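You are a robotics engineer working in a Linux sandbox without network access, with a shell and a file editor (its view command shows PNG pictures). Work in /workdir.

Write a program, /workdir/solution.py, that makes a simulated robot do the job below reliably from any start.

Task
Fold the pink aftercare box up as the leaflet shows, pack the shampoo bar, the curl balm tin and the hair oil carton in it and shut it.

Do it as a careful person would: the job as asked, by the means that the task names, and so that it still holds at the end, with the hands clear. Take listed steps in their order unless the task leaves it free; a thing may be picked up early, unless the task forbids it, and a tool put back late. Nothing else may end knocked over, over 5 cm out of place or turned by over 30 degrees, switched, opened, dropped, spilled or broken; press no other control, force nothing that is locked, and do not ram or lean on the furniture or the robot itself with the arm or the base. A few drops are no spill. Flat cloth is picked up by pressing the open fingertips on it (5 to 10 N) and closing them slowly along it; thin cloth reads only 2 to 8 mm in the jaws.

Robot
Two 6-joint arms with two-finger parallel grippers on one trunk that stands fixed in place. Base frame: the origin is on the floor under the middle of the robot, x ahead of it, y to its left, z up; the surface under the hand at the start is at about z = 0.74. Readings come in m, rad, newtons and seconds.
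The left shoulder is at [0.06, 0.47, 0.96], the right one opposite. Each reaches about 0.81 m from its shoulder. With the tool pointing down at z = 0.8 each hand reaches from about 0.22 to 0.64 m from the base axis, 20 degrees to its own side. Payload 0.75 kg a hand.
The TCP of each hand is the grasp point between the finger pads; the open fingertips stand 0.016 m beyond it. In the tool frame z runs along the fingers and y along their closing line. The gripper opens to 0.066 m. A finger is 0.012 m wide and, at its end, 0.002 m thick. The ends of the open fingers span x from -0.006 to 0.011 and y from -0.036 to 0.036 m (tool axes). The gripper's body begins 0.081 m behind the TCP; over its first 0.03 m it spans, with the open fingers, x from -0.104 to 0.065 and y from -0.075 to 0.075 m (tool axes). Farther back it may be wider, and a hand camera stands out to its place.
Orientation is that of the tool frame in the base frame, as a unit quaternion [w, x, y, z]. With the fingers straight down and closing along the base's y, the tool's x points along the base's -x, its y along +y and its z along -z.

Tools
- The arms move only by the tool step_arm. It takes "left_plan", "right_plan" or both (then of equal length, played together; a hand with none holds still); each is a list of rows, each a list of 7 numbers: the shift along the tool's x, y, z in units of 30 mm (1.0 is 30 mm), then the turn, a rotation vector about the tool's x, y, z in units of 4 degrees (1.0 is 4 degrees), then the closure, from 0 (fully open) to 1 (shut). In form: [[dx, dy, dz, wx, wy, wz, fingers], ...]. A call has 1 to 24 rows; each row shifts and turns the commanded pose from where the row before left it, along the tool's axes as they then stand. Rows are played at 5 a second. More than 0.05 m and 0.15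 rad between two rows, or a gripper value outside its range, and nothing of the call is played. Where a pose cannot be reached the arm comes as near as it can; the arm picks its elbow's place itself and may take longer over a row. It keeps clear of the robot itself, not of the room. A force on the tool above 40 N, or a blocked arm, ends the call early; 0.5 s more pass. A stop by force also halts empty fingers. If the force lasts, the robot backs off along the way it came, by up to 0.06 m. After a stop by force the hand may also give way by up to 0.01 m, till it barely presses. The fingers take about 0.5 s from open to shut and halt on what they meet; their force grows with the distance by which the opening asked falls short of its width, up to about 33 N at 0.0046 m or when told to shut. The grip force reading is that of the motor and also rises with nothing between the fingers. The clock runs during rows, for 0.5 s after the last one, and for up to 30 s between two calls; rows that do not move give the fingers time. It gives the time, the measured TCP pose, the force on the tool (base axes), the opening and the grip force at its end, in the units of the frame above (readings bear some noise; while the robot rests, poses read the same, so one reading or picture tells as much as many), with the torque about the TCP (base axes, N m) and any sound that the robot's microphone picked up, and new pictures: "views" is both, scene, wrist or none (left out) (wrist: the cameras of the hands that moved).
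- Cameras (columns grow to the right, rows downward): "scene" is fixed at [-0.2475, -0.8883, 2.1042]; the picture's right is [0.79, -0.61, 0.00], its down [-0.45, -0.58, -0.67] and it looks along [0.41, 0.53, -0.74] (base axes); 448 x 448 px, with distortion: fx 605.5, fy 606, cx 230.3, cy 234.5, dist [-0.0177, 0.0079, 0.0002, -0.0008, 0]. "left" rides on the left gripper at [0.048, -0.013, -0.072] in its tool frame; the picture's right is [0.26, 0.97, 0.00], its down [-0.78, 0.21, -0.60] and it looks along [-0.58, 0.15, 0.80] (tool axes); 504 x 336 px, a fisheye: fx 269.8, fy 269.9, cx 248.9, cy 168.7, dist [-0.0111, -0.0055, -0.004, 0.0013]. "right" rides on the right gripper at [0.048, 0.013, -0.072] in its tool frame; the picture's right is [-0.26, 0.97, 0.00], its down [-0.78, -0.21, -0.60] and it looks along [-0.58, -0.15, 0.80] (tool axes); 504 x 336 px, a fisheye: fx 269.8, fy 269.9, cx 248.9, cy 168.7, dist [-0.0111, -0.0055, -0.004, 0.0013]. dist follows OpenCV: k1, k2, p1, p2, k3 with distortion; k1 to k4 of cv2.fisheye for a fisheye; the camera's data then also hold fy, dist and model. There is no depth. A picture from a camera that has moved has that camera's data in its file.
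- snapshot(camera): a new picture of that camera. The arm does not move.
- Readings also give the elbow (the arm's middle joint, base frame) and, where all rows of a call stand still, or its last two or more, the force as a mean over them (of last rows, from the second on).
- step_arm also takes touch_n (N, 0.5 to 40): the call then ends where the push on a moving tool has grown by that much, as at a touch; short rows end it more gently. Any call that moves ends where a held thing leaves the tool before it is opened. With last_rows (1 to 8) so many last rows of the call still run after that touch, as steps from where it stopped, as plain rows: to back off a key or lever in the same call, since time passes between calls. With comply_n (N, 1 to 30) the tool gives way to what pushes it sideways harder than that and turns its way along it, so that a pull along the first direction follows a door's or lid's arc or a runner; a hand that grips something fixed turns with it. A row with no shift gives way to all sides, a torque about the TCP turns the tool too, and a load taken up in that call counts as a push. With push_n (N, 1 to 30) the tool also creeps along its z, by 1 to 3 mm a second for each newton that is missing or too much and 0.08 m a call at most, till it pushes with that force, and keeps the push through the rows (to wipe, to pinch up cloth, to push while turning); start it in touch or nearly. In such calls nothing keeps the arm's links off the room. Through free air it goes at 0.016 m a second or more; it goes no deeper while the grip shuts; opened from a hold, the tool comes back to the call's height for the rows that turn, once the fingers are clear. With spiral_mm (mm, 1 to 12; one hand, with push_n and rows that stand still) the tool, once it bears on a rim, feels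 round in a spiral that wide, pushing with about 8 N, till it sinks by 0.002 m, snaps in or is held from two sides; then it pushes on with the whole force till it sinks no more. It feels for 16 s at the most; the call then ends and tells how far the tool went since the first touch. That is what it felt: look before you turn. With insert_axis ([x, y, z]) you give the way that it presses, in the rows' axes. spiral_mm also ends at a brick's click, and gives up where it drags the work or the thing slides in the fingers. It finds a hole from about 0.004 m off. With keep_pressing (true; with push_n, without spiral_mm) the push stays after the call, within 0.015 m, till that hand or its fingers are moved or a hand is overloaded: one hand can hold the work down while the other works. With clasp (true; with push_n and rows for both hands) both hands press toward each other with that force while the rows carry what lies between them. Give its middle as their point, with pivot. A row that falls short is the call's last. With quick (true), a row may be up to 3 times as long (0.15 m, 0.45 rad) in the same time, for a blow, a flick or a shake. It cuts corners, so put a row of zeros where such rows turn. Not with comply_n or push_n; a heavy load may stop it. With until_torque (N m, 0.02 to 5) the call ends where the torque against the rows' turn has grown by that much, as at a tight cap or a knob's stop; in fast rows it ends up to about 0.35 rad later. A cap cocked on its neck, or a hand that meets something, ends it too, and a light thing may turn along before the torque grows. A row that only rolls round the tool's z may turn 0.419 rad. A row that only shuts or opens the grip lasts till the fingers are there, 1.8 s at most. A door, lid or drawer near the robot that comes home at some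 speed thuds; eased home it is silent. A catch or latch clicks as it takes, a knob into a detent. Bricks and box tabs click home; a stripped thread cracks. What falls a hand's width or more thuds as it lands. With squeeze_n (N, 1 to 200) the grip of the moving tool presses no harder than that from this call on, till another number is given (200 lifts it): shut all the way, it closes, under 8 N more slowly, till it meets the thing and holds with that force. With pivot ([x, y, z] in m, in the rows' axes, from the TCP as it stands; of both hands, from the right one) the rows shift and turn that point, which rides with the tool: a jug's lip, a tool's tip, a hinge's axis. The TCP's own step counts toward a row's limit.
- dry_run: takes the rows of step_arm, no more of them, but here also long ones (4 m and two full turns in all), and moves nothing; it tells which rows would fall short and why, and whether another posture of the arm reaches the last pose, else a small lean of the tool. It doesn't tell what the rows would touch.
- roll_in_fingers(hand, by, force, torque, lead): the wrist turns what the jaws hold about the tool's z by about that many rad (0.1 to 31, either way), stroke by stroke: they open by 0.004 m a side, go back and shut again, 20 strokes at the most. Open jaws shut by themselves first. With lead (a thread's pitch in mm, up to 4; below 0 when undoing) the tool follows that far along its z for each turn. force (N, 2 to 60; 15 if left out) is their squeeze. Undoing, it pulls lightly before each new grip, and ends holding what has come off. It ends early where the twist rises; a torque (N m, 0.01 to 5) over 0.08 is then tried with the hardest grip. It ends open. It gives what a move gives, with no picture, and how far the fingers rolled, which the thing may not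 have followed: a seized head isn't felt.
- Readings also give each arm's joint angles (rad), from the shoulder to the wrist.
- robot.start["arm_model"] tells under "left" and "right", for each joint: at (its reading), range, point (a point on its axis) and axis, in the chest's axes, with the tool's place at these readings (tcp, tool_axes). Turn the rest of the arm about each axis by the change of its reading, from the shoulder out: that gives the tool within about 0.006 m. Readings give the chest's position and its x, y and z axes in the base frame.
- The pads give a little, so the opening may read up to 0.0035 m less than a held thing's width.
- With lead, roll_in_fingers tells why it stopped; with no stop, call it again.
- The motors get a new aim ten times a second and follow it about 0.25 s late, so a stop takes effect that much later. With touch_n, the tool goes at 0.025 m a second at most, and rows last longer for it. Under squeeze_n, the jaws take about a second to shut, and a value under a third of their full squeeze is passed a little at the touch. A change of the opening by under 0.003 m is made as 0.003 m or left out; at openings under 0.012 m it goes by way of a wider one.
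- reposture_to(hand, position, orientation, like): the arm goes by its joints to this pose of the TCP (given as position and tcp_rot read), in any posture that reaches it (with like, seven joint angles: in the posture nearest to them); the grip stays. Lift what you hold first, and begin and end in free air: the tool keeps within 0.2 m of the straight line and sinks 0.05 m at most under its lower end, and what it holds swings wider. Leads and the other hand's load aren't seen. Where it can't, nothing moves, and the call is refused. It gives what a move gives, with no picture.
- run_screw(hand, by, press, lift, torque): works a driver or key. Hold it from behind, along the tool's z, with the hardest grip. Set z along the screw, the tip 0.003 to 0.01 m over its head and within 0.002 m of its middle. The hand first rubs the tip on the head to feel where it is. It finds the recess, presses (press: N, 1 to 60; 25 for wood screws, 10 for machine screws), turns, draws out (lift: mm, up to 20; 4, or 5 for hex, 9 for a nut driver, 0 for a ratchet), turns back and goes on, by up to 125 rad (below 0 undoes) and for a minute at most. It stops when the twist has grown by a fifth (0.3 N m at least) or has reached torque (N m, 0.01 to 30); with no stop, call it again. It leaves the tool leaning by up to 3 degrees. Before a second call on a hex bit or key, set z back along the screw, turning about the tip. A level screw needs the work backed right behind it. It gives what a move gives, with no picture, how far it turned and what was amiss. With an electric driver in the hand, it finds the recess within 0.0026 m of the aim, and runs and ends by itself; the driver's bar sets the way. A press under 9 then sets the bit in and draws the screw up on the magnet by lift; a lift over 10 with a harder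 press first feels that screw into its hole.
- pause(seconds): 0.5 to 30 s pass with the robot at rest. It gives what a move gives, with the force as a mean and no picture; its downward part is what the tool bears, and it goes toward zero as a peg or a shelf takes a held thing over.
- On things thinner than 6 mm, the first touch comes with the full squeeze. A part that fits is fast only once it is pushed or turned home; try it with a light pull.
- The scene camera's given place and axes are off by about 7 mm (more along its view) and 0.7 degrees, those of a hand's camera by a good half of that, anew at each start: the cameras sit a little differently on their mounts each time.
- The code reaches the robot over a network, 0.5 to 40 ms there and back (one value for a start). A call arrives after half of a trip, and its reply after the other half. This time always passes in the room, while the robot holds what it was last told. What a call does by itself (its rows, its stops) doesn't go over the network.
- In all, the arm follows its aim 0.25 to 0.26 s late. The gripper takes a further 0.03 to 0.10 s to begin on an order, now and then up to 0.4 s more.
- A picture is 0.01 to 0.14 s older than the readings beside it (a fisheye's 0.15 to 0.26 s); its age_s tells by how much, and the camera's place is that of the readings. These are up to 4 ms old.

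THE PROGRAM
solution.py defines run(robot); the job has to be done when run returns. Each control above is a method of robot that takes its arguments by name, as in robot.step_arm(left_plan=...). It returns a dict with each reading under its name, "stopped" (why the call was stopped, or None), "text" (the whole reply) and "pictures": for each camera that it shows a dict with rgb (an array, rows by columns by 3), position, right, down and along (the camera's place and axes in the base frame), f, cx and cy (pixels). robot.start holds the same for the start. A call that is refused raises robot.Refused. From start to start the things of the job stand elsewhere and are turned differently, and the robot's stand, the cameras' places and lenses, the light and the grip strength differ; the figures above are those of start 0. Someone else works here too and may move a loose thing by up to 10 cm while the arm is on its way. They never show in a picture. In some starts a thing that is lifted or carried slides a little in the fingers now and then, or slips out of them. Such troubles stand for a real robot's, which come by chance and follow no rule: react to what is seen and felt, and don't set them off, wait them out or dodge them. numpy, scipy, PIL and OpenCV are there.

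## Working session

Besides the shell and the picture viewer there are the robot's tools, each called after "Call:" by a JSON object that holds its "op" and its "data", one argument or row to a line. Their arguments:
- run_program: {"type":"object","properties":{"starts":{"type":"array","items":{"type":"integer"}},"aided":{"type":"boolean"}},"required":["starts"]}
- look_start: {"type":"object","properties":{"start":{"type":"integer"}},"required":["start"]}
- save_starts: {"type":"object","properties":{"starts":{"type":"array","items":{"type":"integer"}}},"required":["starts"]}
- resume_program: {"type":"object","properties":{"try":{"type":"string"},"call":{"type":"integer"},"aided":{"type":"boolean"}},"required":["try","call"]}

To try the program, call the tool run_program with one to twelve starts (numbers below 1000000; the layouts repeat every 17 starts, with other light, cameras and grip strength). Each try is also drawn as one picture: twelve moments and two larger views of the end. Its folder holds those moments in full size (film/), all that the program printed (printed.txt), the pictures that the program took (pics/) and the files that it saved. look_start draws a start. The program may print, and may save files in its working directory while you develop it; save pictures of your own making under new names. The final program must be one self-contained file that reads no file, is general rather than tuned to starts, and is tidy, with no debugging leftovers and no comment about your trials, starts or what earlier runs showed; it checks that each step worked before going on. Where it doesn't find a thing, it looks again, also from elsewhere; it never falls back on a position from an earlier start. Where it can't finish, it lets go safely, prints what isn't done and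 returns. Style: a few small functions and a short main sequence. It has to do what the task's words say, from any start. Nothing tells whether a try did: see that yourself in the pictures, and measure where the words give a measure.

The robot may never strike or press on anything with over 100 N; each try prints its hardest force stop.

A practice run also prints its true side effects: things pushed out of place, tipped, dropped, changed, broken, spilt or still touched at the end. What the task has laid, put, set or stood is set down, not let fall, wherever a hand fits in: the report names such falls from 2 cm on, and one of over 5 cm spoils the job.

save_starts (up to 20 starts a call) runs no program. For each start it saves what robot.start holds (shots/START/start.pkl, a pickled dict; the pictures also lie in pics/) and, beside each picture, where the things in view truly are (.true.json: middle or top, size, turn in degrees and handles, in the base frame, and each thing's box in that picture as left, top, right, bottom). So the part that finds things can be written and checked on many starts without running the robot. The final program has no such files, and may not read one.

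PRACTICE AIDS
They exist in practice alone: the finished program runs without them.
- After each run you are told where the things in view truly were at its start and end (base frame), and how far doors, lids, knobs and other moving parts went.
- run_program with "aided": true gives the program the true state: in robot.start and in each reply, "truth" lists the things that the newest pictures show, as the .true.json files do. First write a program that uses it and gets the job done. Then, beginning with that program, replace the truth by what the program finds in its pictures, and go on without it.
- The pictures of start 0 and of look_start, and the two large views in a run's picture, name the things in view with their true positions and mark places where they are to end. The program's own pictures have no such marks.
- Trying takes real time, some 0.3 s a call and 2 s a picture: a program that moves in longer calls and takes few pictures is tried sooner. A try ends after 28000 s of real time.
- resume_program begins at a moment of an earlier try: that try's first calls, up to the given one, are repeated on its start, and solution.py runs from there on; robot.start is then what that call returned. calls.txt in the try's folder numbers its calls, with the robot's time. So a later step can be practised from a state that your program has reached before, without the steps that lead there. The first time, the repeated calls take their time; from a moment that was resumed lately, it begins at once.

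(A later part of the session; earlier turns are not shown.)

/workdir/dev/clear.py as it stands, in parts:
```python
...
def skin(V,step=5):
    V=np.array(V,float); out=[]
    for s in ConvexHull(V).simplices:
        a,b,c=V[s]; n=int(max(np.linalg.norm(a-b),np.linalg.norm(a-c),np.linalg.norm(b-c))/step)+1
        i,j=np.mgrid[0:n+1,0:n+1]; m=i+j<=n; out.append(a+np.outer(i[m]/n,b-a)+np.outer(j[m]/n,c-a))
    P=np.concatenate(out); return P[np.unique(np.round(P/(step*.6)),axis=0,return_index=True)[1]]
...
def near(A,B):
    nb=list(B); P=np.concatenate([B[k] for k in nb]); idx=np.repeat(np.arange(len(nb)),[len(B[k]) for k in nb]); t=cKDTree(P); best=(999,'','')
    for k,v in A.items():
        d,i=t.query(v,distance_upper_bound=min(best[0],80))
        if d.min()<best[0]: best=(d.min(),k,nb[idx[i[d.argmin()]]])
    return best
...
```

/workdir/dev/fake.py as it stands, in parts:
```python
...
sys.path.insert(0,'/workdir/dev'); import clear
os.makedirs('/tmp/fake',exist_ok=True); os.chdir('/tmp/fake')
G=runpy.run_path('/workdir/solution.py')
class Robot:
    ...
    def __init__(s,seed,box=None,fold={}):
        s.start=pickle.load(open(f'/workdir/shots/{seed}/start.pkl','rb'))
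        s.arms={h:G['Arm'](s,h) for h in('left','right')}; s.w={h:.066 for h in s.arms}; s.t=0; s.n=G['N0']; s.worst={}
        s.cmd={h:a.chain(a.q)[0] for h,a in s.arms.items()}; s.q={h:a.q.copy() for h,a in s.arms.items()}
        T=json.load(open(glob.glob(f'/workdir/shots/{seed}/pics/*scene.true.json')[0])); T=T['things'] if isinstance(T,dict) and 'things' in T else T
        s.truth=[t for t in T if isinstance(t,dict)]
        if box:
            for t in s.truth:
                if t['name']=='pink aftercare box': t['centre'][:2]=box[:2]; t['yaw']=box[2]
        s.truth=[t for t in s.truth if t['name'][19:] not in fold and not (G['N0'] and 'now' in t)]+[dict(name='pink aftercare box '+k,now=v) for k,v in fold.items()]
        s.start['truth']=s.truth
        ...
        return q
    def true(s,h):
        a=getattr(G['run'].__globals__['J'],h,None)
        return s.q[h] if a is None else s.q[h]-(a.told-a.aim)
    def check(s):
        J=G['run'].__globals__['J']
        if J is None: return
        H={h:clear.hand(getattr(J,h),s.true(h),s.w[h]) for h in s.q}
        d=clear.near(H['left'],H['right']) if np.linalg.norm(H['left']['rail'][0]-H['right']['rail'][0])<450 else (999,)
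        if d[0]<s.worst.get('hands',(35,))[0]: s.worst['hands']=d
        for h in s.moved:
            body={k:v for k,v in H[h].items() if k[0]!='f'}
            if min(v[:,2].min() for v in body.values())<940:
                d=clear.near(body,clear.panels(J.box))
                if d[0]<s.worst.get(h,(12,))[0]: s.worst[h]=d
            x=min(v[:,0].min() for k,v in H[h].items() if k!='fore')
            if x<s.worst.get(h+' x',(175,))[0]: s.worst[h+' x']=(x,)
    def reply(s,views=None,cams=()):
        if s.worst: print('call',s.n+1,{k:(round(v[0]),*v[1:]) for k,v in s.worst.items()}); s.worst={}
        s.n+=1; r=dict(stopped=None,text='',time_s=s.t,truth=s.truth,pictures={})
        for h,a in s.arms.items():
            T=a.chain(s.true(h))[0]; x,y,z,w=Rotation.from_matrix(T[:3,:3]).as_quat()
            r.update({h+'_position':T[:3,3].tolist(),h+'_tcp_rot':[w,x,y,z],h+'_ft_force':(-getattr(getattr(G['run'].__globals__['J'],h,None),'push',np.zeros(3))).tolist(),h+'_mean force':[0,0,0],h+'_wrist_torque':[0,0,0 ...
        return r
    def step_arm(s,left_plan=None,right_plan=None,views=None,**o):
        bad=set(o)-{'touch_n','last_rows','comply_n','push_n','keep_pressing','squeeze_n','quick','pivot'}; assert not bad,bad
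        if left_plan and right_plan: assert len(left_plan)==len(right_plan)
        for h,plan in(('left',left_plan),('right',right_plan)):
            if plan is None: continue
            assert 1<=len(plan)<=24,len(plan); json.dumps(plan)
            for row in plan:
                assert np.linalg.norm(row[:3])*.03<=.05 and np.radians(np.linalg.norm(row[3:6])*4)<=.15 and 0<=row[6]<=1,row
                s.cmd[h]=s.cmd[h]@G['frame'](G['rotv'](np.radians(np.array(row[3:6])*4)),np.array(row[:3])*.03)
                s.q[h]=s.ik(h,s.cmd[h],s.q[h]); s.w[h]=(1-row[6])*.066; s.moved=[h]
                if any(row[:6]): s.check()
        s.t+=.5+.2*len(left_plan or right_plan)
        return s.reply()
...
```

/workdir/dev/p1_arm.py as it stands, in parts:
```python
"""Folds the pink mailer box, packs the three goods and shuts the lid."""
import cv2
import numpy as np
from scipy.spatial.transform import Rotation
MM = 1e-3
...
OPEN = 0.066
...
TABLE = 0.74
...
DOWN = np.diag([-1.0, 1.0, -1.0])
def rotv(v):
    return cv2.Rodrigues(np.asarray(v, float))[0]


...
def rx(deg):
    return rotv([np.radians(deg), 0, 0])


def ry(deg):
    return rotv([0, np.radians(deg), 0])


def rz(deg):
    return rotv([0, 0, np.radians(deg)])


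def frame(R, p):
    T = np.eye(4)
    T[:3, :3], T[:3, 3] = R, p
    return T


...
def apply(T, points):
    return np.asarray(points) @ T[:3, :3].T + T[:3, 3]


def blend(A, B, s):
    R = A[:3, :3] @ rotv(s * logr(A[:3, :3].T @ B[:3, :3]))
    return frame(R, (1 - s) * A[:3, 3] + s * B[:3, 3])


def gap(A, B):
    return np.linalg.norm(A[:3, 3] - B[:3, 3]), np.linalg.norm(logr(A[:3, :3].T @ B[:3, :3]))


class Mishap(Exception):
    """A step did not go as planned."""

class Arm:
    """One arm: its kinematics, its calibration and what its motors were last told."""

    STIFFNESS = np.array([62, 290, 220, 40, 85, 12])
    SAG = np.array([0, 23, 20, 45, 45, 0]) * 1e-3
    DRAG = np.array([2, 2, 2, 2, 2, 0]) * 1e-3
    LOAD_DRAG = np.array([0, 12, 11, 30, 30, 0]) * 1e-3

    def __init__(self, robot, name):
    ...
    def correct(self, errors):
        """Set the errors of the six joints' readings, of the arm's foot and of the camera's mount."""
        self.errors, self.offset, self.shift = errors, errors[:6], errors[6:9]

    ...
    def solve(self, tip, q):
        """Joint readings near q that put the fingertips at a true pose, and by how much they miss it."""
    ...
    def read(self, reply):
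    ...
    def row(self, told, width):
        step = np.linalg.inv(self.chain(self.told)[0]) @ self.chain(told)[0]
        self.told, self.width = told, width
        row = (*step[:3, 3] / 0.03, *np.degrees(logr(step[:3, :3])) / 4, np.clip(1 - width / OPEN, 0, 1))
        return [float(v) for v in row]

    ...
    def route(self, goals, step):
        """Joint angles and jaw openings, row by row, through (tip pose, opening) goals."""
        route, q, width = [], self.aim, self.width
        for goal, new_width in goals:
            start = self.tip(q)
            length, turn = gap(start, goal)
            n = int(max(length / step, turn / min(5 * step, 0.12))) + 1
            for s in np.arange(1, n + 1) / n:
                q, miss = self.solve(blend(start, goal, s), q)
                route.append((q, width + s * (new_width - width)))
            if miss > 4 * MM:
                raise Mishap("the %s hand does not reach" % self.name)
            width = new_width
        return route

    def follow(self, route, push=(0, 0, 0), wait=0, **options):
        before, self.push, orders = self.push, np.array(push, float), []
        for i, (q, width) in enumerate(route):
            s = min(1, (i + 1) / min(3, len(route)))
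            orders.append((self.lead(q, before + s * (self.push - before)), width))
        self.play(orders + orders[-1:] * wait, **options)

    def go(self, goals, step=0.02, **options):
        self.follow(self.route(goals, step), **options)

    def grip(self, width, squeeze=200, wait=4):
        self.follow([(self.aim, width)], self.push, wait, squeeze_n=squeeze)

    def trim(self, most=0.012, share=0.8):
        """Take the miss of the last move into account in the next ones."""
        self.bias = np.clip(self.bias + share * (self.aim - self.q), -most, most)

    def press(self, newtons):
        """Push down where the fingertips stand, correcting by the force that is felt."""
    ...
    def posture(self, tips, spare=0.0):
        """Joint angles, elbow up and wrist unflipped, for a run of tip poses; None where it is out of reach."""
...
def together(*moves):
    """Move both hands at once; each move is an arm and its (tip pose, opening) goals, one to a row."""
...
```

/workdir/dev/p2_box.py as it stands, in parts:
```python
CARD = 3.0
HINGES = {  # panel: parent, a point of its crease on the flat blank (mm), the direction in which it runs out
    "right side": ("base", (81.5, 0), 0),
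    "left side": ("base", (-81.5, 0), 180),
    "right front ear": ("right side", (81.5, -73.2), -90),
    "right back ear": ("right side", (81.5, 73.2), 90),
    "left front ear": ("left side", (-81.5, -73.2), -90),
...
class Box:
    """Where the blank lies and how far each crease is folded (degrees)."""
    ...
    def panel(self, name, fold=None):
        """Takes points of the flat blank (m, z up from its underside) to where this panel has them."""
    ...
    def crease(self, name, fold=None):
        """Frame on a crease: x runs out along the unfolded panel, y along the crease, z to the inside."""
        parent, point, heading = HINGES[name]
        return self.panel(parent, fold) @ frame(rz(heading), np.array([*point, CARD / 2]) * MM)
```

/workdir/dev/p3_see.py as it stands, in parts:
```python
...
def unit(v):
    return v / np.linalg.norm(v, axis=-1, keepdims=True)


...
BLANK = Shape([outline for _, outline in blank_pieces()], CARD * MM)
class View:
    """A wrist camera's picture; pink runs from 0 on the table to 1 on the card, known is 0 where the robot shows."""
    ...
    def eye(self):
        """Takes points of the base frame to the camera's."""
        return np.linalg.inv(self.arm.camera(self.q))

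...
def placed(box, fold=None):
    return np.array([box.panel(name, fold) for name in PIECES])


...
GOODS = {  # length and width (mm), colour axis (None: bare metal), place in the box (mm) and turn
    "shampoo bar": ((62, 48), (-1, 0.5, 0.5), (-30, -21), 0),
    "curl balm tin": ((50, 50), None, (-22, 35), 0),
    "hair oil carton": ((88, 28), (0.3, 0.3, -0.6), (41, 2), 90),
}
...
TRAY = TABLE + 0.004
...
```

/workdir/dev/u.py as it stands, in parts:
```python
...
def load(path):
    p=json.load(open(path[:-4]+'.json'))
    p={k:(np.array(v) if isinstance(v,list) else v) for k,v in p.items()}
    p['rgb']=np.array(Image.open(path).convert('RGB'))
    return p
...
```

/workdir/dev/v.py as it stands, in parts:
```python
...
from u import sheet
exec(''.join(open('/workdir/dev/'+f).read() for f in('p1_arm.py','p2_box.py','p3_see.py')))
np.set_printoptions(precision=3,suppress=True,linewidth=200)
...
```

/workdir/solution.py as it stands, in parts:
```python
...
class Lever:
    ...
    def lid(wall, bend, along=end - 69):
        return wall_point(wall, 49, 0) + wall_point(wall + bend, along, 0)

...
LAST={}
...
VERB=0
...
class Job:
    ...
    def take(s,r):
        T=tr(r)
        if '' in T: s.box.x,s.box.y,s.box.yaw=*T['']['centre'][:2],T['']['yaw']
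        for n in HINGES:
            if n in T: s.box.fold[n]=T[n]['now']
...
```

View /tmp/a.png

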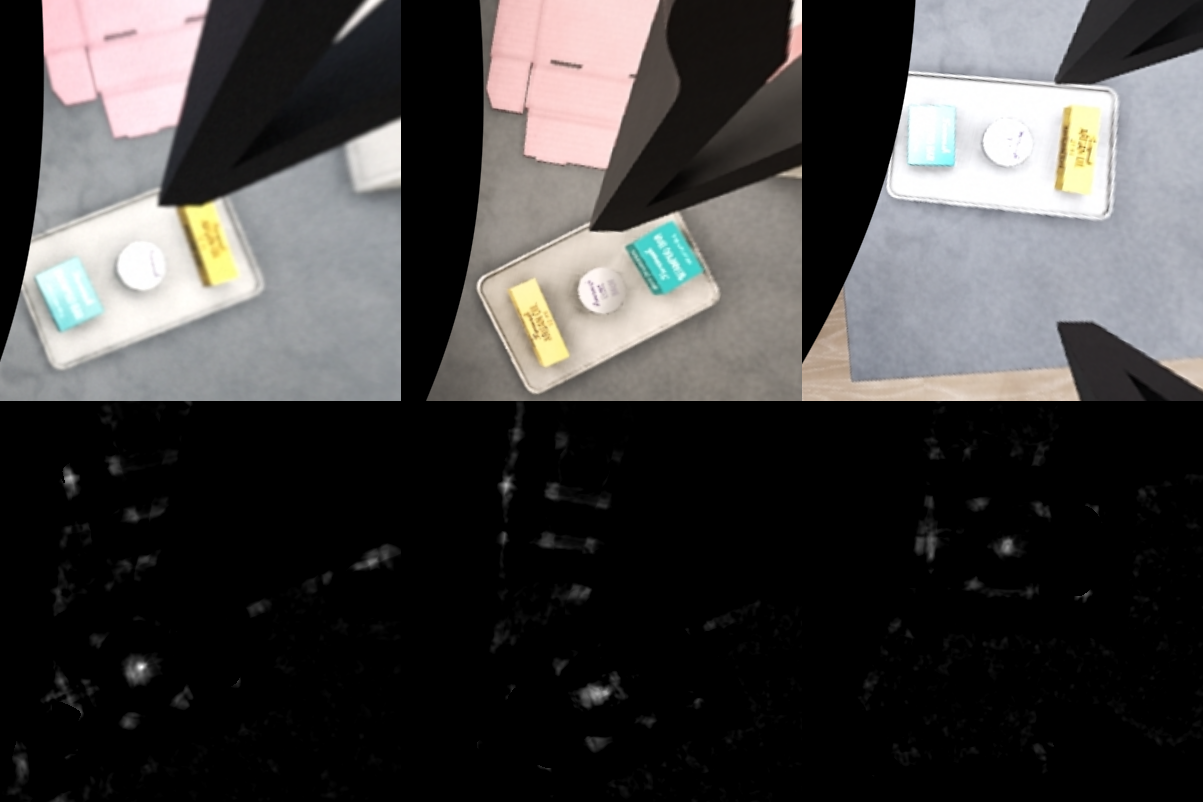

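```bash
cd /workdir/dev; cat > p4_job.py <<'E'


def pointing(heading, tilt, roll=0):
    """Tool axes for fingers that lean by tilt so as to point along heading (degrees)."""
    return rz(heading) @ ry(-tilt) @ rz(roll) @ DOWN


def across(F, u, w, tilt, width=0.0, v=0.0, flip=1):
    """Tip pose for jaws that close across the crease F and lean inward by tilt, the inner tip at u, v, w (mm)."""
    R = ry(-tilt)
    return F @ frame(R @ rz(-90 * flip) @ DOWN, (np.array([u, v, w]) + R @ [width / 2, 0, 0]) * MM)


def behind(F, point, width, v, flip):
    """Goal for jaws that lean away from the crease F, the outer tip at a point (u, w in mm)."""
    return across(F, point[0] - 0.743 * width, point[1] + 0.669 * width, -42, width, v, flip), width * MM


def wall_point(angle, along, off=0.0):
    """Place (u, w in mm) of a point at a distance along a panel that stands at an angle, off its middle plane."""
    a = np.radians(angle)
    return np.array([along * np.cos(a) + off * np.sin(a), along * np.sin(a) - off * np.cos(a)])


def raised(T, height):
    return frame(np.eye(3), [0, 0, height]) @ T


def backed(T, distance):
    return T @ frame(np.eye(3), [0, 0, -distance])


class Job:
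    """The two arms, the box as last seen, and the moves that all steps share."""

    def __init__(self, robot):
        self.left, self.right = Arm(robot, "left"), Arm(robot, "right")
        self.box = Box(*self.left.tip()[:2, 3], 0)
        self.focus, self.first_y, self.spots = 0, None, {}

    def on_box(self, point, R=DOWN):
        return self.box.panel("base") @ frame(R, np.array(point, float) * MM)

    def travel(self, arm, tip, width, **options):
        poses = placed(self.box)[BLANK.piece]
        top = ((poses[:, 2, :3] * BLANK.points).sum(1) + poses[:, 2, 3]).max()
        arm.travel(tip, width, max(TABLE + 0.09, top + 0.035), **options)

    def alight(self, arm, tip, width, heights=(22, 8)):
        """Come straight down on a pose, trimming the arm's error on the way."""
        self.travel(arm, raised(tip, 60 * MM), width)
        for height in heights:
            arm.go([(raised(tip, height * MM), width)], 0.015)
            arm.trim()
        arm.go([(tip, width)], 0.004)

    def close_in(self, arm, tip, width):
        """Come to a pose along the fingers, trimming the arm's error on the way."""
        self.travel(arm, backed(tip, 0.075), width)
        arm.go([(backed(tip, 0.035), width)], 0.015)
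        arm.trim()
        arm.go([(tip, width)], 0.008)

    def hold_down(self, arm, point, R, newtons):
        self.alight(arm, self.on_box(point, R), 0, heights=(10,))
        arm.press(newtons)
        log("holds", arm)

    def park(self, arm):
        if arm is self.left:
            self.travel(arm, self.on_box((-20, 270, 240), pointing(-90, 0)), OPEN)
        else:
            self.travel(arm, frame(DOWN, [0.36, -0.4, TABLE + 0.22]), OPEN)

    def picture(self, arm, target, heading, tilt, roll, distance):
        """Picture a point from a distance, just clear of the fingertips."""
        R = pointing(heading, tilt, roll)
        tip = frame(R, target - R @ (distance * unit(np.array([-0.4, 0, 1])) + [0.045, 0, -0.088]))
        self.travel(arm, tip, OPEN, wait=2, views="wrist")
        return View(arm, target)

    def look(self, *creases):
        """Picture the box from two sides and measure it anew; look again from farther off if that fails."""
        for distance, names in ((0.31, creases), (0.38, HINGES), (0.26, HINGES)):
            target = self.on_box((-10, self.focus, 30))[:3, 3]
            target[:2] = np.clip(target[:2], (0.35, -0.02), (0.46, 0.45))
            views = [self.picture(self.left, target, heading, 0, 0, distance) for heading in (0, -90)]
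            if fit_box(views, self.box, names) > 0.5:
                return
        raise Mishap("the box is not to be made out")

    def release(self):
        """Open both hands a little and draw them out of whatever they touch."""
        for arm in (self.left, self.right):
            here, width = arm.tip(), min(OPEN, arm.opening + 0.012)
            if here[2, 3] < TABLE + 0.18:
                with suppress(Mishap):
                    arm.go([(here, width)], wait=3, squeeze_n=200)
                    arm.go([(backed(here, 0.01), width), (backed(here, 0.07), width)], 0.012)
            arm.carrying = False
        self.park(self.right)

    def attempt(self, what, done, act, creases=(), tries=3):
        """Act and look till a step is done."""
        for _ in range(tries):
            if done():
                return
            try:
                act()
            except Mishap as trouble:
                print(what, "-", trouble)
                self.release()
            self.look(*creases)
        if not done():
            raise Mishap(what)

    def fold(self, name, least, act, also=(), tries=3):
        self.attempt("folding the " + name, lambda: self.box.fold[name] >= least, lambda: act(self, name), (name, *also), tries)


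TOURS = {  # point along the blank (mm), heading, tilt, roll, distance
    "left": ((120, 0, 20, -90, 0.34), (0, -90, 20, 180, 0.24), (0, -90, 40, 90, 0.34), (120, -90, 40, 180, 0.24),
             (120, 90, 20, -90, 0.24), (120, 180, 20, 90, 0.24)),
    "right": ((-70, 90, 20, -90, 0.34), (-70, 90, 40, 180, 0.24), (0, 90, 40, 0, 0.34), (-70, 90, 40, 0, 0.34),
              (0, 90, 40, 90, 0.34), (-70, 45, 20, 90, 0.34)),
}


def find_blank(job):
    for y in (job.box.y + 0.05, 0.25, -0.05):
        job.box = Box(0.42, y, 0)
        if pair_roughly(job.picture(job.left, np.array([0.4, y, TABLE]), 0, 0, 0, 0.4), job.box):
            return
    raise Mishap("finding the blank")


def learn_errors(job, arm):
    """Picture the flat blank from all round to learn where the arm's fingertips and camera truly are."""
    for _ in range(3):
        pairs = []
        for along, *viewpoint in TOURS[arm.name]:
            with suppress(Mishap):
                view = job.picture(arm, job.on_box((-20, along, 0))[:3, 3], *viewpoint)
                misses = pair_roughly(view, Box(job.box.x, job.box.y, job.box.yaw))
                pairs += [(view, misses)] * bool(misses)
        if len(pairs) >= 4 and calibrate(arm, job.box, pairs, 0.05 if arm is job.left else 1e-4) < 0.8:
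            return
        arm.correct(np.zeros(15))
        if arm is job.left:
            find_blank(job)
        else:
            job.park(arm)
            job.look()
            job.park(job.left)
    raise Mishap("measuring the %s arm against the blank" % arm.name)


def drag(job, x, y):
    """Press both fingertips on the base and slide the box to a place, square to the robot."""
    arm, start = job.left, job.on_box((0, 20, CARD), pointing(-90, 0))
    end = frame(pointing(-90, 0), [x, y + 0.02, start[2, 3]])
    job.alight(arm, start, 0.05, heights=(10,))
    arm.press(10)
    goal = end.copy()
    for _ in range(3):
        arm.go([(goal, 0.05)], 0.012, push=arm.push)
        miss = (end - arm.tip())[:2, 3]
        log("slid", arm)
        if np.linalg.norm(miss) < 3 * MM:
            break
        goal[:2, 3] += miss
    arm.go([(raised(blend(goal, end, 0.7), 0.001), 0.05)], push=arm.push / 2)
    arm.go([(raised(end, 0.006), 0.05), (raised(end, 0.07), 0.05)], 0.02)
    job.box.x, job.box.y, job.box.yaw = x, y, 0


def bring(job, x, y, within=0.014):
    box = job.box
    job.attempt("sliding the box into reach", lambda: max(abs(box.x - x), abs(box.y - y)) < within and abs(box.yaw) < 6,
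                lambda: drag(job, x, y), tries=4)


def centre(job, within=0.014):
    """Bring the blank where both hands reach it, no nearer to the tray than it lay."""
    bring(job, 0.388, max(0.17, job.first_y), within)


def get_ready(job):
    job.park(job.right)
    find_blank(job)
    learn_errors(job, job.left)
    job.first_y = job.box.y
    centre(job)
    job.park(job.left)
    learn_errors(job, job.right)
    job.park(job.right)


class Lever:
    """One fingertip stands inside a crease and holds the blank while the other works the flap (mm, degrees)."""

    def __init__(self, job, F, length, angle, flip, v=0, farthest=33):
        self.job, self.arm, self.F, self.length, self.v, self.flip = job, job.left, F, length, v, flip
        self.rise = length * np.sin(np.radians(angle))
        self.inside = min(59 - length * np.cos(np.radians(angle)) - CARD / 2 * self.rise / length, farthest)
        self.lean = -1.8 if angle < 12 else 1

    def __enter__(self):
        self.job.alight(self.arm, self.pose(self.lean, 66), OPEN)
        return self

    def __exit__(self, *_):
        self.upright(2)
        self.arm.go([(self.pose(2, 66, 6), OPEN), (self.pose(2, 66, 60), OPEN)], 0.015)
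        log("off", self.arm)

    def pose(self, lean, opening, lift=0.0):
        return across(self.F, -self.inside, CARD / 2 + lift, lean, opening, self.v, self.flip)

    def span(self, lean):
        """Jaw opening at which the flap's edge stays where the outer finger caught it."""
        t = np.radians(lean)
        return np.sqrt(max(self.length ** 2 - (self.rise + self.inside * np.sin(t)) ** 2, 0)) + self.inside * np.cos(t)

    def catch(self, press, squeeze):
        self.arm.press(press)
        self.arm.grip((self.span(0) - 7) * MM, squeeze, wait=6)
        log("caught", self.arm, 1)

    def rock(self, lean, **options):
        slack = self.arm.opening / MM - self.span(self.lean)
        leans = np.linspace(self.lean, lean, 2 + int(abs(lean - self.lean) / 3.5))[1:]
        goals = [(self.pose(a, self.span(a) + slack), (self.span(a) + slack - 5) * MM) for a in leans]
        self.lean = lean
        self.arm.go(goals, 0.024, push=self.arm.push, **options)
        log("rock %d" % lean, self.arm, 1)

    def jaws(self, lean, opening, step=0.012, **options):
        self.lean = lean
        self.arm.go([(self.pose(lean, opening), opening * MM)], step, **{"push": self.arm.push, **options})
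        log("jaws %d %d" % (lean, opening), self.arm, 1)

    def upright(self, lean):
        self.jaws(self.lean, min(66, self.arm.opening / MM + 4), push=(0, 0, -8), squeeze_n=200)
        self.arm.go([(self.pose(0.6 * self.lean, 58), 58 * MM), (self.pose(lean, 66), OPEN)], 0.01, push=self.arm.push)
        self.lean = lean

    def close(self):
        """Close the jaws step by step; tells whether they came all the way."""
        while self.arm.opening > 11 * MM:
            opening = max(self.arm.opening / MM - 10, 6)
            self.jaws(42, opening, 0.002, squeeze_n=10)
            if self.arm.opening / MM > opening + 4:
                return self.arm.opening < 25 * MM
        return True

    def lift(self, first=14):
        """Catch a low flap by its edge and rock it up: a little at first, so that the second catch is sure."""
        if self.rise < 2.5:
            self.catch(23, 15)
            self.rock(first)
            self.rock(2)
            self.jaws(-1.5, min(66, self.arm.opening / MM + 6), 0.003, squeeze_n=200)
        if self.rise < 0.33 * self.length:
            self.catch(19, 9)
            self.rock(16)
            self.rock(32)
            self.rock(44, squeeze_n=8)
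            self.upright(0)
            self.rise = 0.42 * self.length

    def fold(self):
        for _ in range(2):
            if self.rise < 0.75 * self.length:
                self.catch(19, 9)
                for lean in (16, 30, 42):
                    self.rock(lean)
            else:
                self.arm.press(19)
                self.jaws(20, 54, squeeze_n=10)
                self.jaws(42, 34)
            if self.close():
                return
            self.upright(0)
            self.rise = 0.62 * self.length

    def flatten(self, lean, openings):
        """Push a standing flap nearly flat and hold it there, so that it springs back only to about square."""
        self.arm.press(17)
        self.jaws(lean / 2, 64, squeeze_n=15)
        self.jaws(lean, 55)
        for opening in openings:
            self.jaws(lean, opening, 0.003)
        self.arm.follow([(self.arm.aim, self.arm.width)], self.arm.push, wait=8)
        log("flat", self.arm)


def raise_side(job, name):
    angle = job.box.fold[name]
    with Lever(job, job.box.crease(name), 49.3, angle, 1 if "right" in name else -1) as lever:
        lever.lift()
        lever.fold()
    job.box.fold[name] = min(angle + 45, 76)


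def set_side(job, name):
    with Lever(job, job.box.crease(name), 49.3, job.box.fold[name], 1 if "right" in name else -1, farthest=46) as lever:
        lever.flatten(42, (26, 19, 0.3 * lever.inside))
    job.box.fold[name] = 85


def fold_sides(job):
    for side in ("right", "left"):
        ears = side + " front ear", side + " back ear"
        centre(job)
        job.fold(side + " side", 66, raise_side, tries=6)
        job.fold(side + " side", 81.5, set_side, ears, tries=4)


def pinch_ear(job, name):
    """Take an ear from above and turn it far past square, while the right hand holds the blank down."""
    arm, side, first = job.left, HINGES[name][0], job.box.fold[name]
    right = side == "right side"
    up, F = 1 if right == ("back" in name) else -1, job.box.crease(name, {side: 88})
    slant, peak = {"left front ear": (28, 165), "right front ear": (10, 165)}.get(name, (0, 170))

    def pose(angle, height=35):
        R = ry(-angle) @ rx(90 * up) @ ry(-slant * np.clip((140 - angle) / 70, 0, 1)) @ rz(180 * right) @ DOWN
        return F @ frame(R, ry(-angle) @ [46 * MM, -up * height * MM, 0])

    if not job.right.push.any():
        job.hold_down(job.right, (-60 if right else 60, -168, 6), pointing(62, 32), 8)
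    job.alight(arm, pose(first), 40 * MM, heights=(30,))
    arm.grip(0, 15, wait=6)
    log("pinched", arm)
    arm.go([(pose(a), 0) for a in np.linspace(first, peak, 10)[1:]], 0.024, wait=8)
    log("turned", arm)
    arm.go([(pose(a), 0) for a in (148, 130, 112, 94)], 0.024)
    arm.go([(pose(92), 0.016), (pose(92, 40), 0.02), (pose(92, 80), 0.03)], 0.015, squeeze_n=200)
    job.box.fold[name] = 88


def let_go(arm, height=0.08):
    here = arm.tip(arm.aim)
    arm.go([(raised(here, 0.006), arm.width), (raised(here, height), arm.width)], 0.03)


def fold_ears(job):
    centre(job)
    for side in ("right", "left"):
        job.fold(side + " front ear", 78, pinch_ear, tries=4)
        job.fold(side + " back ear", 86.5, pinch_ear, tries=4)
        let_go(job.right)
    job.park(job.right)


FRONT = "front wall", "wall top", "inner wall"


def lift_front(job):
    F = job.box.crease("wall top") @ frame(np.eye(3), [3.45 * MM, 0, 0])
    with Lever(job, F, 50, job.box.fold["wall top"] + job.box.fold["inner wall"], -1) as lever:
        lever.lift(24)
    job.box.fold.update({"wall top": 9, "inner wall": 4})


def anchor_base(job):
    job.hold_down(job.left, (0, 46, 4), pointing(-90, 36, 90), 14)


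def raise_front(job, name):
    """Slide a right fingertip under the lifted edge and sweep the front wall up, as far as the arm reaches."""
    arm, F = job.right, job.box.crease(name)
    path = [behind(F, point, 50, -25, -1) for point in ((93, 1), (87, 27), (73, 49), (54, 67), (31, 80), (-8, 79), (-22, 71), (-28, 62))]
    anchor_base(job)
    job.alight(arm, *behind(F, (114, 1.5), 50, -25, -1))
    with suppress(OutOfReach):
        for goal in path:
            arm.go([goal], 0.008, push=-F[:3, 0])
            log("raise", arm, 1)
    arm.go([behind(F, point, 50, -25, -1) for point in ((40, 78), (75, 65), (130, 100))], 0.02)
    job.box.fold.update({"front wall": 44, "wall top": 17, "inner wall": 7})
    job.park(arm)
    let_go(job.left)


CURL = (  # inner fingertip (u, w), tilt, opening, push (u, w)
    ((20, 86), -22, 54, (-1, 0)), ((-14, 89), -22, 56, (-2, -1)), ((-25, 81), -20, 58, (-1, -3)),
    ((-32, 72), -15, 58, (0, -4)), ((-35, 62), -12, 56, (1, -4)), ((-35, 52), -9, 52, (1, -4)),
    ((-34, 42), -6, 46, (1, -4)), ((-31, 32), -3, 40, (1, -3)), ((-26, 24), 0, 31, (1, -2)),
    ((-18, 21), 0, 21, (0, -1)), ((-11, 21), 0, 13, (0, -1)))


def roll_home(job):
    """Curl the inner wall over the ears with the right hand, pinch it, and press the tabs home with the left."""
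    arm, left, F, fold = job.right, job.left, job.box.crease("front wall"), job.box.fold

    def goal(point, tilt, width):
        return across(F, *point, tilt, width, -50, 1), width * MM

    def over_ridge(y, z):
        return job.on_box((60, y, z), pointing(-130, 35, 90)), 0

    start = wall_point(fold["front wall"], 49) + wall_point(sum(fold[name] for name in FRONT), 40, 16)
    anchor_base(job)
    job.travel(arm, *goal(start + [40, 25], -22, 30))
    arm.go([goal(start + [12, 0], -22, 40)], 0.015)
    arm.trim()
    for point, tilt, width, push in CURL:
        arm.go([goal(point, tilt, width)], 0.005, push=F[:3, :3] @ [push[0], 0, push[1]])
        log("curl %d %d" % point, arm)
    arm.follow([(arm.solve(goal((-8.4, 20), 0, 10)[0], arm.aim)[0], 0)], (0, 0, -8), wait=5, squeeze_n=10)
    log("pinch", arm)
    let_go(left, 0.085)
    left.go([over_ridge(0, 90), over_ridge(-73, 80)], 0.025)
    for z, step in ((64, 0.01), (55, 0.004)):
        left.trim()
        left.go([over_ridge(-73, z)], step)
    for newtons in (10, 18, 26):
        left.follow([(left.aim, 0)], (0, 0, -newtons), wait=3)
        log("press", left)
        if "click" in left.reply["text"]:
            break
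    left.go([over_ridge(-73, 62), over_ridge(-73, 80), over_ridge(10, 90)], 0.025)
    arm.go([goal((-16, 22), 0, 25)], 0.004, squeeze_n=200)
    arm.go([goal((-16, 80), 0, 25)], 0.012)
    fold.update(zip(FRONT, (90, 80, 100)))
    fold.update({"right side": 89, "left side": 89, "right front ear": 90, "left front ear": 90})
    job.park(arm)


def near_tray(job):
    """Bring the box, its front now off the table, nearer to the right arm."""
    bring(job, 0.372, max(0.075, job.first_y - 0.125))


def fold_front(job):
    fold = job.box.fold

    def front():
        return sum(fold[name] for name in FRONT)

    job.focus = -30
    centre(job, 0.02)
    job.attempt("lifting the front's edge", lambda: front() > 8, lambda: lift_front(job), FRONT[1:], tries=4)
    job.fold("front wall", 20, raise_front, FRONT[1:])
    near_tray(job)
    job.attempt("rolling the front wall in", lambda: fold["front wall"] > 83 and front() > 255, lambda: roll_home(job), FRONT)


TOP = "back wall", "lid", "right lid wing", "left lid wing", "lid flap"


def hold_front(job):
    arm = job.right
    if not arm.push.any():
        job.park(job.left)
        job.alight(arm, across(job.box.crease("front wall"), -3.4, 22, 0, 0, -30, 1), 36 * MM, heights=(40,))
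        arm.grip(0, 18, wait=5)
        arm.follow([(arm.aim, 0)], (0, 0, -6), wait=2)
        log("holds", arm)


def raise_back(job, name):
    """Tilt the box by its front wall, get a finger under the lid's end and swing the back wall up."""
    hold_front(job)
    arm, F, base = job.left, job.box.crease(name), job.box.panel("base")
    held, edge = job.right.tip(job.right.aim), apply(base, [0, -78 * MM, 0])
    end = 233 if job.box.fold["lid flap"] < 30 else 192

    def tilt(angle):
        R = rotv(np.radians(angle) * base[:3, 0])
        job.right.go([(frame(R, edge - R @ edge) @ held, 0)], 0.01, push=job.right.push)

    def under_lid(wall, bend=0):
        return behind(F, wall_point(wall, 49) + wall_point(wall + bend, end - 69), 66, 0, 1)

    tilt(8)
    job.alight(arm, *behind(F, (end + 12, 1.5), 66, 0, 1))
    arm.go([behind(F, (end - 19, 1), 66, 0, 1)], 0.008)
    log("under", arm)
    arm.go([under_lid(8)], 0.01)
    tilt(0)
    arm.go([under_lid(wall) for wall in (25, 45, 65, 80, 90)] + [under_lid(90, 15)], 0.02)
    log("raised", arm)
    arm.go([under_lid(wall) for wall in (90, 75, 60, 45, 30)], 0.025)
    arm.go([(backed(under_lid(30)[0], 0.08), OPEN)], 0.02)
    job.box.fold[name] = 36


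def turn_pinched(arm, pose, first, peak, last, squeeze):
    """Pinch a flap, turn it to a peak, ease it back and draw off."""
    arm.grip(0, squeeze, wait=6)
    log("pinched", arm)
    arm.go([(pose(a), 0) for a in np.linspace(first, peak, 10)[1:]], 0.024, wait=6)
    log("turned", arm)
    arm.go([(pose(a, True), 0) for a in np.linspace(peak, last + 3, 5)[1:]], 0.024)
    off = pose(last, True)
    arm.go([(off, 0.016), (backed(off, 0.005), 0.02), (backed(off, 0.06), 0.03)], 0.015, squeeze_n=200)


def pinch_wing(job, name):
    """Take a wing from beyond the raised lid's end and turn it past square."""
    hold_front(job)
    F, up, first = job.box.crease(name), -1 if "right" in name else 1, job.box.fold[name]

    def pose(angle, _=False):
        R = ry(-angle) @ rx(90 * up) @ ry(22 * np.clip((angle - 30) / 90, 0, 1)) @ rz(180) @ DOWN
        return F @ frame(R, ry(-angle) @ [33 * MM, -up * 38 * MM, 0])

    job.close_in(job.left, pose(first), 40 * MM)
    turn_pinched(job.left, pose, first, 152, 82, 24)
    job.box.fold[name] = 82


def pinch_tuck(job, name):
    """Take the tuck by its edge and turn it over while the lid is laid back. It must stay springy to hold the lid."""
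    hold_front(job)
    fold, first = job.box.fold, job.box.fold[name]

    def pose(angle, laid=False):
        share = 0 if laid else min(1, 1.6 * (136 - angle) / (136 - first))
        F = job.box.crease(name, {key: share * fold[key] for key in TOP[:2]})
        return across(F, *wall_point(angle, 18), angle - 90)

    job.close_in(job.left, pose(first), 40 * MM)
    turn_pinched(job.left, pose, first, 136, 74, 20)
    fold.update({name: 72, "back wall": 3, "lid": 0})


def set_wing(job, name):
    hold_front(job)
    F, way = job.box.crease(name, {"back wall": 0, "lid": 0}), 1 if "right" in name else -1
    with Lever(job, F, 41.4, job.box.fold[name], way, 10 * way, farthest=44) as lever:
        lever.flatten(35, (38, 26, 0.38 * lever.inside))
    job.box.fold.update({name: 91, "back wall": 3})


def fold_lid(job):
    job.focus = 170
    job.fold("back wall", 25, raise_back, TOP[1:])
    for wing in TOP[2:4]:
        job.fold(wing, 62, pinch_wing, TOP[:2])
    job.fold("lid flap", 60, pinch_tuck, TOP[:2])
    for wing in TOP[2:4]:
        job.fold(wing, 86.5, set_wing, TOP[:2])
    job.fold("back wall", 25, raise_back, TOP[1:2])
    job.release()
    job.look()


def seek(job, name):
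    """Look for one of the goods where it is expected, then all over the right hand's part of the table."""
    arm, expected = job.right, job.spots.get(name)
    places = [(*expected[:2], 0.27)] if expected is not None else []
    places += [(0.43, job.box.y - 0.3, 0.38), (job.box.x, job.box.y - 0.05, 0.3), (0.5, job.box.y - 0.17, 0.34), (0.4, -0.4, 0.38)]
    for x, y, distance in places:
        dx, dy = [x, y] - arm.points[0][:2]
        tilt = np.interp(np.hypot(dx, dy), (0.55, 0.7), (0, 20))
        view = job.picture(arm, np.array([x, y, TRAY]), np.degrees(np.arctan2(dy, dx)), tilt, 0, distance)
        spot = find_good(view, name, (x, y), 0.65 * distance)
        if spot is not None:
            job.spots[name] = spot
            return spot
    raise Mishap("finding the " + name)


def carry_path(job, pick, put):
    """Poses that keep a good low over the table and lift it just over the box's wall."""
    poses = [blend(pick, put, s) for s in np.linspace(0, 1, 9)]
    return [raised(T, np.interp(np.hypot(T[0, 3] - job.box.x, T[1, 3] - job.box.y), (0.17, 0.21), (0.064, 0.036))) for T in poses]


def plan_grasp(job, name, spot):
    """Fingertip poses on a good where it lies and where it goes, tilted no more than the arm's reach asks."""
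    _, tint, place, turn = GOODS[name]
    starts, ends = ((spot[2], spot[2] + 180), (turn, turn + 180)) if tint else (range(0, 360, 45), (60,))
    for leans in ((0,), (10, -10), (17, -17)):
        plans = []
        for lean, tilt, start, end, roll in product(leans, (0, 14, 27), starts, ends, (0, 180)):
            R = pointing(0, tilt, roll)
            pick = frame(rz(start) @ rx(lean) @ R, [*spot[:2], TRAY + 0.009])
            put = job.on_box((*place, CARD + 9), rz(end) @ R)
            run = job.right.posture([put, *carry_path(job, pick, put)[::-2], pick, raised(pick, 0.09)], 0.1)
            if run is not None:
                plans.append((tilt + 10 * gap(pick, put)[1] + 200 * max(0, 0.9 - run[:, 2].min()), pick, put))
        if plans:
            return min(plans, key=lambda plan: plan[0])[1:]
    raise OutOfReach("the right hand does not reach the " + name)


def pick_up(job, name, spot, pick):
    """Take a last look from just above a good, then grip it."""
    arm, (size, tint) = job.right, GOODS[name][:2]
    width = min(OPEN, (size[1] + 24) * MM)
    job.travel(arm, backed(pick, 0.065) @ frame(np.eye(3), [0.02, 0, 0]), OPEN, wait=2, views="wrist")
    seen = find_good(View(arm, spot), name, spot, 0.09)
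    log_good(name, spot, seen)
    if seen is None or np.linalg.norm(seen[:2] - spot[:2]) > 0.015:
        raise Mishap("it is no longer where it was")
    pick = frame(rz((seen[2] - spot[2] + 90) % 180 - 90) @ pick[:3, :3], [*seen[:2], pick[2, 3]])
    for height in (0.03, 0.018):
        arm.go([(raised(pick, height), width)], 0.015)
        arm.trim()
    arm.go([(pick, width)], 0.005)
    log("at", arm)
    arm.grip(0, 7, wait=9)
    log("gripped", arm)
    if abs(arm.opening / MM - size[1]) > 10:
        raise Mishap("it is not between the fingers")
    arm.carrying = True
    return pick


def put_in(job, name, spot):
    arm = job.right
    pick, put = plan_grasp(job, name, spot)
    path = carry_path(job, pick_up(job, name, spot, pick), put)
    arm.go([(path[0], 0)], 0.01)
    job.spots[name] = put[:3, 3]
    arm.go([(T, 0) for T in path[1:]], 0.02)
    for height in (0.055, 0.028):
        arm.trim()
        arm.go([(raised(put, height), 0)], 0.012)
    arm.trim()
    arm.go([(put, 0)], 0.006, push=(0, 0, -2), wait=2)
    log("put", arm)
    width, arm.carrying = min(OPEN, arm.opening + 0.01), False
    arm.grip(width)
    arm.go([(raised(put, 0.02), width), (raised(put, 0.08), width)], 0.012)


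def pack(job):
    for name, (_, _, place, _) in GOODS.items():
        for tries_left in range(5, -1, -1):
            spot = seek(job, name)
            log_good(name, spot, spot)
            if np.linalg.norm(spot[:2] - job.on_box((*place, 0))[:2, 3]) < 0.016:
                break
            if not tries_left:
                raise Mishap("packing the " + name)
            try:
                put_in(job, name, spot)
            except Mishap as trouble:
                print("packing the", name, "-", trouble)
                job.release()
    job.park(job.right)
    job.look()


SHUT = (  # back wall, lid, distance of the fingertip from the lid's crease, jaw opening
    (50, 0, 123, 66), (70, 0, 121, 66), (90, 0, 116, 66), (90, 15, 110, 66), (90, 30, 105, 66), (90, 44, 100, 58),
    (90, 53, 98, 40))


def lower_lid(job):
    """Swing the lid over with the left hand, steer the tuck inside the front wall with the right, and press it home."""
    arm, right, F, R = job.left, job.right, job.box.crease("back wall"), pointing(90, 38, -90)

    def on_lid(wall, bend, along, width):
        return behind(F, wall_point(wall, 49.2) + wall_point(wall + bend, along, 1.5), width, 12, 1)

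    def on_tuck(bend, angle, off=1.5):
        u, w = wall_point(90, 49.2) + wall_point(90 + bend, 142.9) + wall_point(90 + bend + angle, 28, off)
        return job.on_box((-16, u + 72.6, w - 1.6), R), 0

    first, tuck = on_lid(job.box.fold["back wall"] - 6, 0, 123, 66), job.box.fold["lid flap"]
    job.hold_down(right, (-16, -73, 54), R, 7)
    job.travel(arm, backed(first[0], 0.08), OPEN)
    arm.go([first] + [on_lid(*pose) for pose in SHUT], 0.02)
    log("over", arm)
    right.go([(job.on_box((-16, y, z), R), 0) for y, z in ((-82, 64), (-96, 100), (-88, 128))], 0.02)
    right.go([on_tuck(52, tuck, 10), on_tuck(52, tuck), on_tuck(52, 88)], 0.008)
    right.go([on_tuck(52, 108)], 0.006, push=2.2 * F[:3, 0])
    log("pushed", right)
    for bends in (range(54, 63, 2), range(64, 71, 2), range(72, 77, 2)):
        together((arm, [on_lid(90, b + 2, 98, 40 - (b - 53) * 0.7) for b in bends]),
                 (right, [on_tuck(b, 108 + (b - 52) * 0.35) for b in bends]))
        log("both", arm)
        log("both", right)
        if arm.force[2] > 12:
            raise Mishap("the tuck stands on the front wall")
    arm.go([on_lid(90, 82, 98, 24)], 0.006)
    right.go([(backed(right.tip(right.aim), distance), 0) for distance in (0.01, 0.06)], 0.02)
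    home = on_lid(90, 90, 98, 24)
    arm.go([home], 0.006)
    arm.press(8)
    log("pressed", arm)
    arm.go([(raised(home[0], 0.012), home[1])], 0.002)
    job.box.fold.update(zip(TOP, (88, 92, 90, 90, 90)))
    let_go(arm)
    job.park(right)


def shut(job):
    fold, job.focus = job.box.fold, 30
    job.attempt("shutting the lid", lambda: fold["back wall"] > 83 and fold["back wall"] + fold["lid"] > 175,
                lambda: lower_lid(job), TOP)


STEPS = get_ready, fold_sides, fold_ears, fold_front, fold_lid, pack, shut


def run(robot):
    job = Job(robot)
    try:
        for step in STEPS:
            step(job)
    except (Mishap, robot.Refused) as trouble:
        print("Not done:", trouble)
    with suppress(Mishap, robot.Refused):
        job.release()
        job.park(job.left)
E
python3 - <<'E'
s=open('p1_arm.py').read()
s=s.replace('import cv2\n','from contextlib import suppress\nfrom itertools import product\n\nimport cv2\n',1)
s=s.replace('''class Arm:''','''class OutOfReach(Mishap):
    """An arm was asked for a pose that it cannot take."""


class Arm:''',1).replace('raise Mishap("the %s hand does not reach"','raise OutOfReach("the %s hand does not reach"')
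open('p1_arm.py','w').write(s)
E
cp dbg.py bak/dbg_058.py; cp fake.py bak/fake_058.py
cat > dbg.py <<'E'

import pickle,os,time,builtins,traceback
np.set_printoptions(precision=3, suppress=True, linewidth=200)
FAKE=os.environ.get('FAKE'); VERB=0; RESUME=None
LOG=open('log.txt','w'); J=None; LOOKS=[]; STATES={}; TRUE={}; LAST={}; T0=time.time()
SHORT={n:''.join(w[0] for w in n.split())+(n.split()[-1][1] if n in('lid','left side','right side') else '') for n in HINGES}
def say(*a): builtins.print(*a,file=LOG,flush=True)
def print(*a): builtins.print(*a); say(J.robot.n,'PRINT',*a)
def tr(r): return {t['name'][19:] if t['name'].startswith('pink') else t['name']:t for t in r.get('truth',[])}
def ang(r):
    T=tr(r); o=[]
    if '' in T: t=T['']; o.append('(%d %d %d y%.0f t%.0f)'%(*np.round((np.array(t['centre'])-[0,0,.741])/MM),t['yaw'],t['tilt']))
    return ' '.join(o+['%s:%.0f'%(SHORT[n],T[n]['now']) for n in HINGES if n in T and abs(T[n]['now']-LAST.get(n,0))>1.5 and not LAST.update({n:T[n]['now']})])
def log(tag,a,level=0):
    B=np.linalg.inv(J.box.panel('base')); T=B@a.tip(); A=B@a.tip(a.aim)
    say(' '*(2+level)+str(J.robot.n),a.name[0],tag,'%d,%d,%d'%tuple((T[:3,3]/MM).round()),'e%.0f,%.0f,%.0f'%tuple((T-A)[:3,3]/MM),'w',round(a.opening/MM,1),'g',a.reply[a.name+'_gripper_force'],'F%.0f,%.0f,%.0f'%tuple(B[:3,:3]@a.force),ang(a.reply))
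def log_score(score,r,c):
    s=score.copy(); s[max(r-20,0):r+20,max(c-20,0):c+20]=0; say('   ring %.2f %.2f'%(score.max(),s.max()))
def log_good(name,spot,seen):
    t=TRUE.get(name); b=TRUE.get(''); o=''
    if seen is not None:
        p=apply(np.linalg.inv(J.box.panel('base')),[*seen[:2],0])[:2]/MM; o='box frame %d %d %d'%(*p,(seen[2]-J.box.yaw)%180)
        if t and b: o+=' true %d %d z%d %d tilt %d'%(*(rz(-b['yaw'])@(np.array(t['centre'])-b['centre'])/MM),(t['yaw']-b['yaw'])%180,t['tilt'])
    say(J.robot.n,'GOOD',name,o)
class Count:
    def __init__(s,r,n): s.r=r; s.n=n; s.start=r.start; s.Refused=r.Refused; s.peak=0; s.t=0
    def __getattr__(s,k):
        def f(**kw):
            s.n+=1; r=getattr(s.r,k)(**kw); s.t=r['time_s']; TRUE.update(tr(r))
            s.peak=max(s.peak,*[np.linalg.norm(r[h+'_ft_force']) for h in ('left','right')])
            if r.get('stopped'): say(s.n,'STOP',r['stopped'][:110])
            for key in r:
                if not key.startswith(('stopped','text','time','left','right','chest','truth','pictures','arm_model')): say(s.n,'KEY',key,r[key])
            return r
        return f
def pack_view(v): return dict(hand=v.arm.name,errors=v.arm.errors,mount=v.arm.mount,q=v.q,opening=v.opening,centre=v.centre,picture={**v.picture,'rgb':cv2.imencode('.png',v.picture['rgb'])[1]})
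def keep(kind,views,**more):
    with open('looks.pkl','ab') as f: pickle.dump(dict(kind=kind,n=J.robot.n,views=[pack_view(v) for v in views],truth=dict(TRUE),**more),f)
def state(b): return b.x,b.y,b.yaw,dict(b.fold)
def checkpoint():
    STATES[J.robot.n]=pickle.dumps(dict(box=state(J.box),rest=(J.focus,J.first_y,J.spots,J.stage,J.gauge),arms=[{k:v for k,v in a.__dict__.items() if k not in('robot','reply')} for a in (J.left,J.right)]))
    pickle.dump(STATES,open('states.pkl','wb'))
_view=View.__init__
def _v(s,arm,centre):
    s.picture,s.centre=arm.reply['pictures'].get(arm.name),centre
    if not FAKE: _view(s,arm,centre)
View.__init__=_v
_fit=fit_box
def fit_box(views,box,names):
    before=state(box); t=time.time(); q=1 if FAKE else _fit(views,box,names); o=''
    if not FAKE: keep('box',views,before=before,after=state(box),names=list(names))
    if '' in TRUE and not FAKE:
        b=TRUE['']; d=np.array([(box.x-b['centre'][0])/MM,(box.y-b['centre'][1])/MM,box.yaw-b['yaw']])
        if J.gauge is None: J.gauge=d
        o='err %.0f %.0f %.1f'%tuple(d-J.gauge)
    say(J.robot.n,'LOOK t%d q%.2f (%d %d %.0f)'%(J.robot.t,q,box.x/MM,box.y/MM,box.yaw),o,*['%s:%.0f'%(SHORT[n],box.fold[n])+('[%.0f]'%TRUE[n]['now'] if n in TRUE and abs(TRUE[n]['now']-box.fold[n])>2.5 and not FAKE else '') for n in HINGES if abs(box.fold[n]-before[3][n])>2.5 or n in names and len(names)<7 or n in TRUE and abs(TRUE[n]['now']-box.fold[n])>2.5 and not FAKE],'peak %.0f'%J.robot.peak); J.robot.peak=0
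    checkpoint(); return q
_cal=calibrate
def calibrate(arm,box,pairs,spread):
    if FAKE: return 0
    e=_cal(arm,box,pairs,spread); keep('cal',[v for v,_ in pairs],after=state(box))
    say(J.robot.n,'CAL',arm.name,len(pairs),round(e,2),np.degrees(arm.offset).round(1),(arm.errors[6:12]/MM).round(1),np.degrees(arm.errors[12:]).round(1),'(%d %d %.0f)'%(box.x/MM,box.y/MM,box.yaw)); return e
_good=find_good
def find_good(view,name,centre,half):
    if FAKE: return J.spots[name]*[1,1,0] if np.size(J.spots.get(name))==3 and abs(J.spots[name][2]-.75)<.05 else np.array([*TRUE[name]['centre'][:2],TRUE[name]['yaw']])
    keep('good',[view],name=name,centre=centre,half=half,after=state(J.box)); return _good(view,name,centre,half)
if FAKE:
    def pair_roughly(view,box): box.x,box.y,box.yaw=*TRUE['']['centre'][:2],TRUE['']['yaw']; return True
_job=Job.__init__
def _j(s,robot):
    global J; J=s; n=0; s.robot=Count(robot,0); s.gauge=None; s.stage=0; TRUE.update(tr(robot.start))
    if RESUME and robot.start['time_s']>1:
        d,n=[(d,n) for d,n in RESUME if abs(float([l for l in open('/workdir/runs/%s/calls.txt'%d) if l.split()[0].rstrip('.:')==str(n)][0].split()[1].rstrip('s:'))-robot.start['time_s'])<900][0] if len(RESUME)>1 else RESUME[0]
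        S=pickle.loads(pickle.load(open('/workdir/runs/%s/states.pkl'%d,'rb'))[n]); s.robot.n=n
        s.left,s.right=Arm.__new__(Arm),Arm.__new__(Arm)
        for a,D in zip((s.left,s.right),S['arms']): a.__dict__.update(D); a.robot=s.robot; a.correct(a.errors); a.read(robot.start)
        s.box=Box(*S['box'][:3]); s.box.fold=S['box'][3]; s.focus,s.first_y,s.spots,s.stage,s.gauge=S['rest']
    else: _job(s,s.robot)
Job.__init__=_j
def staged(i,f):
    def g(job):
        if i<job.stage or i>UPTO: return
        job.stage=i; checkpoint(); say(job.robot.n,'STAGE',f.__name__,'t%d real %d'%(job.robot.t,time.time()-T0))
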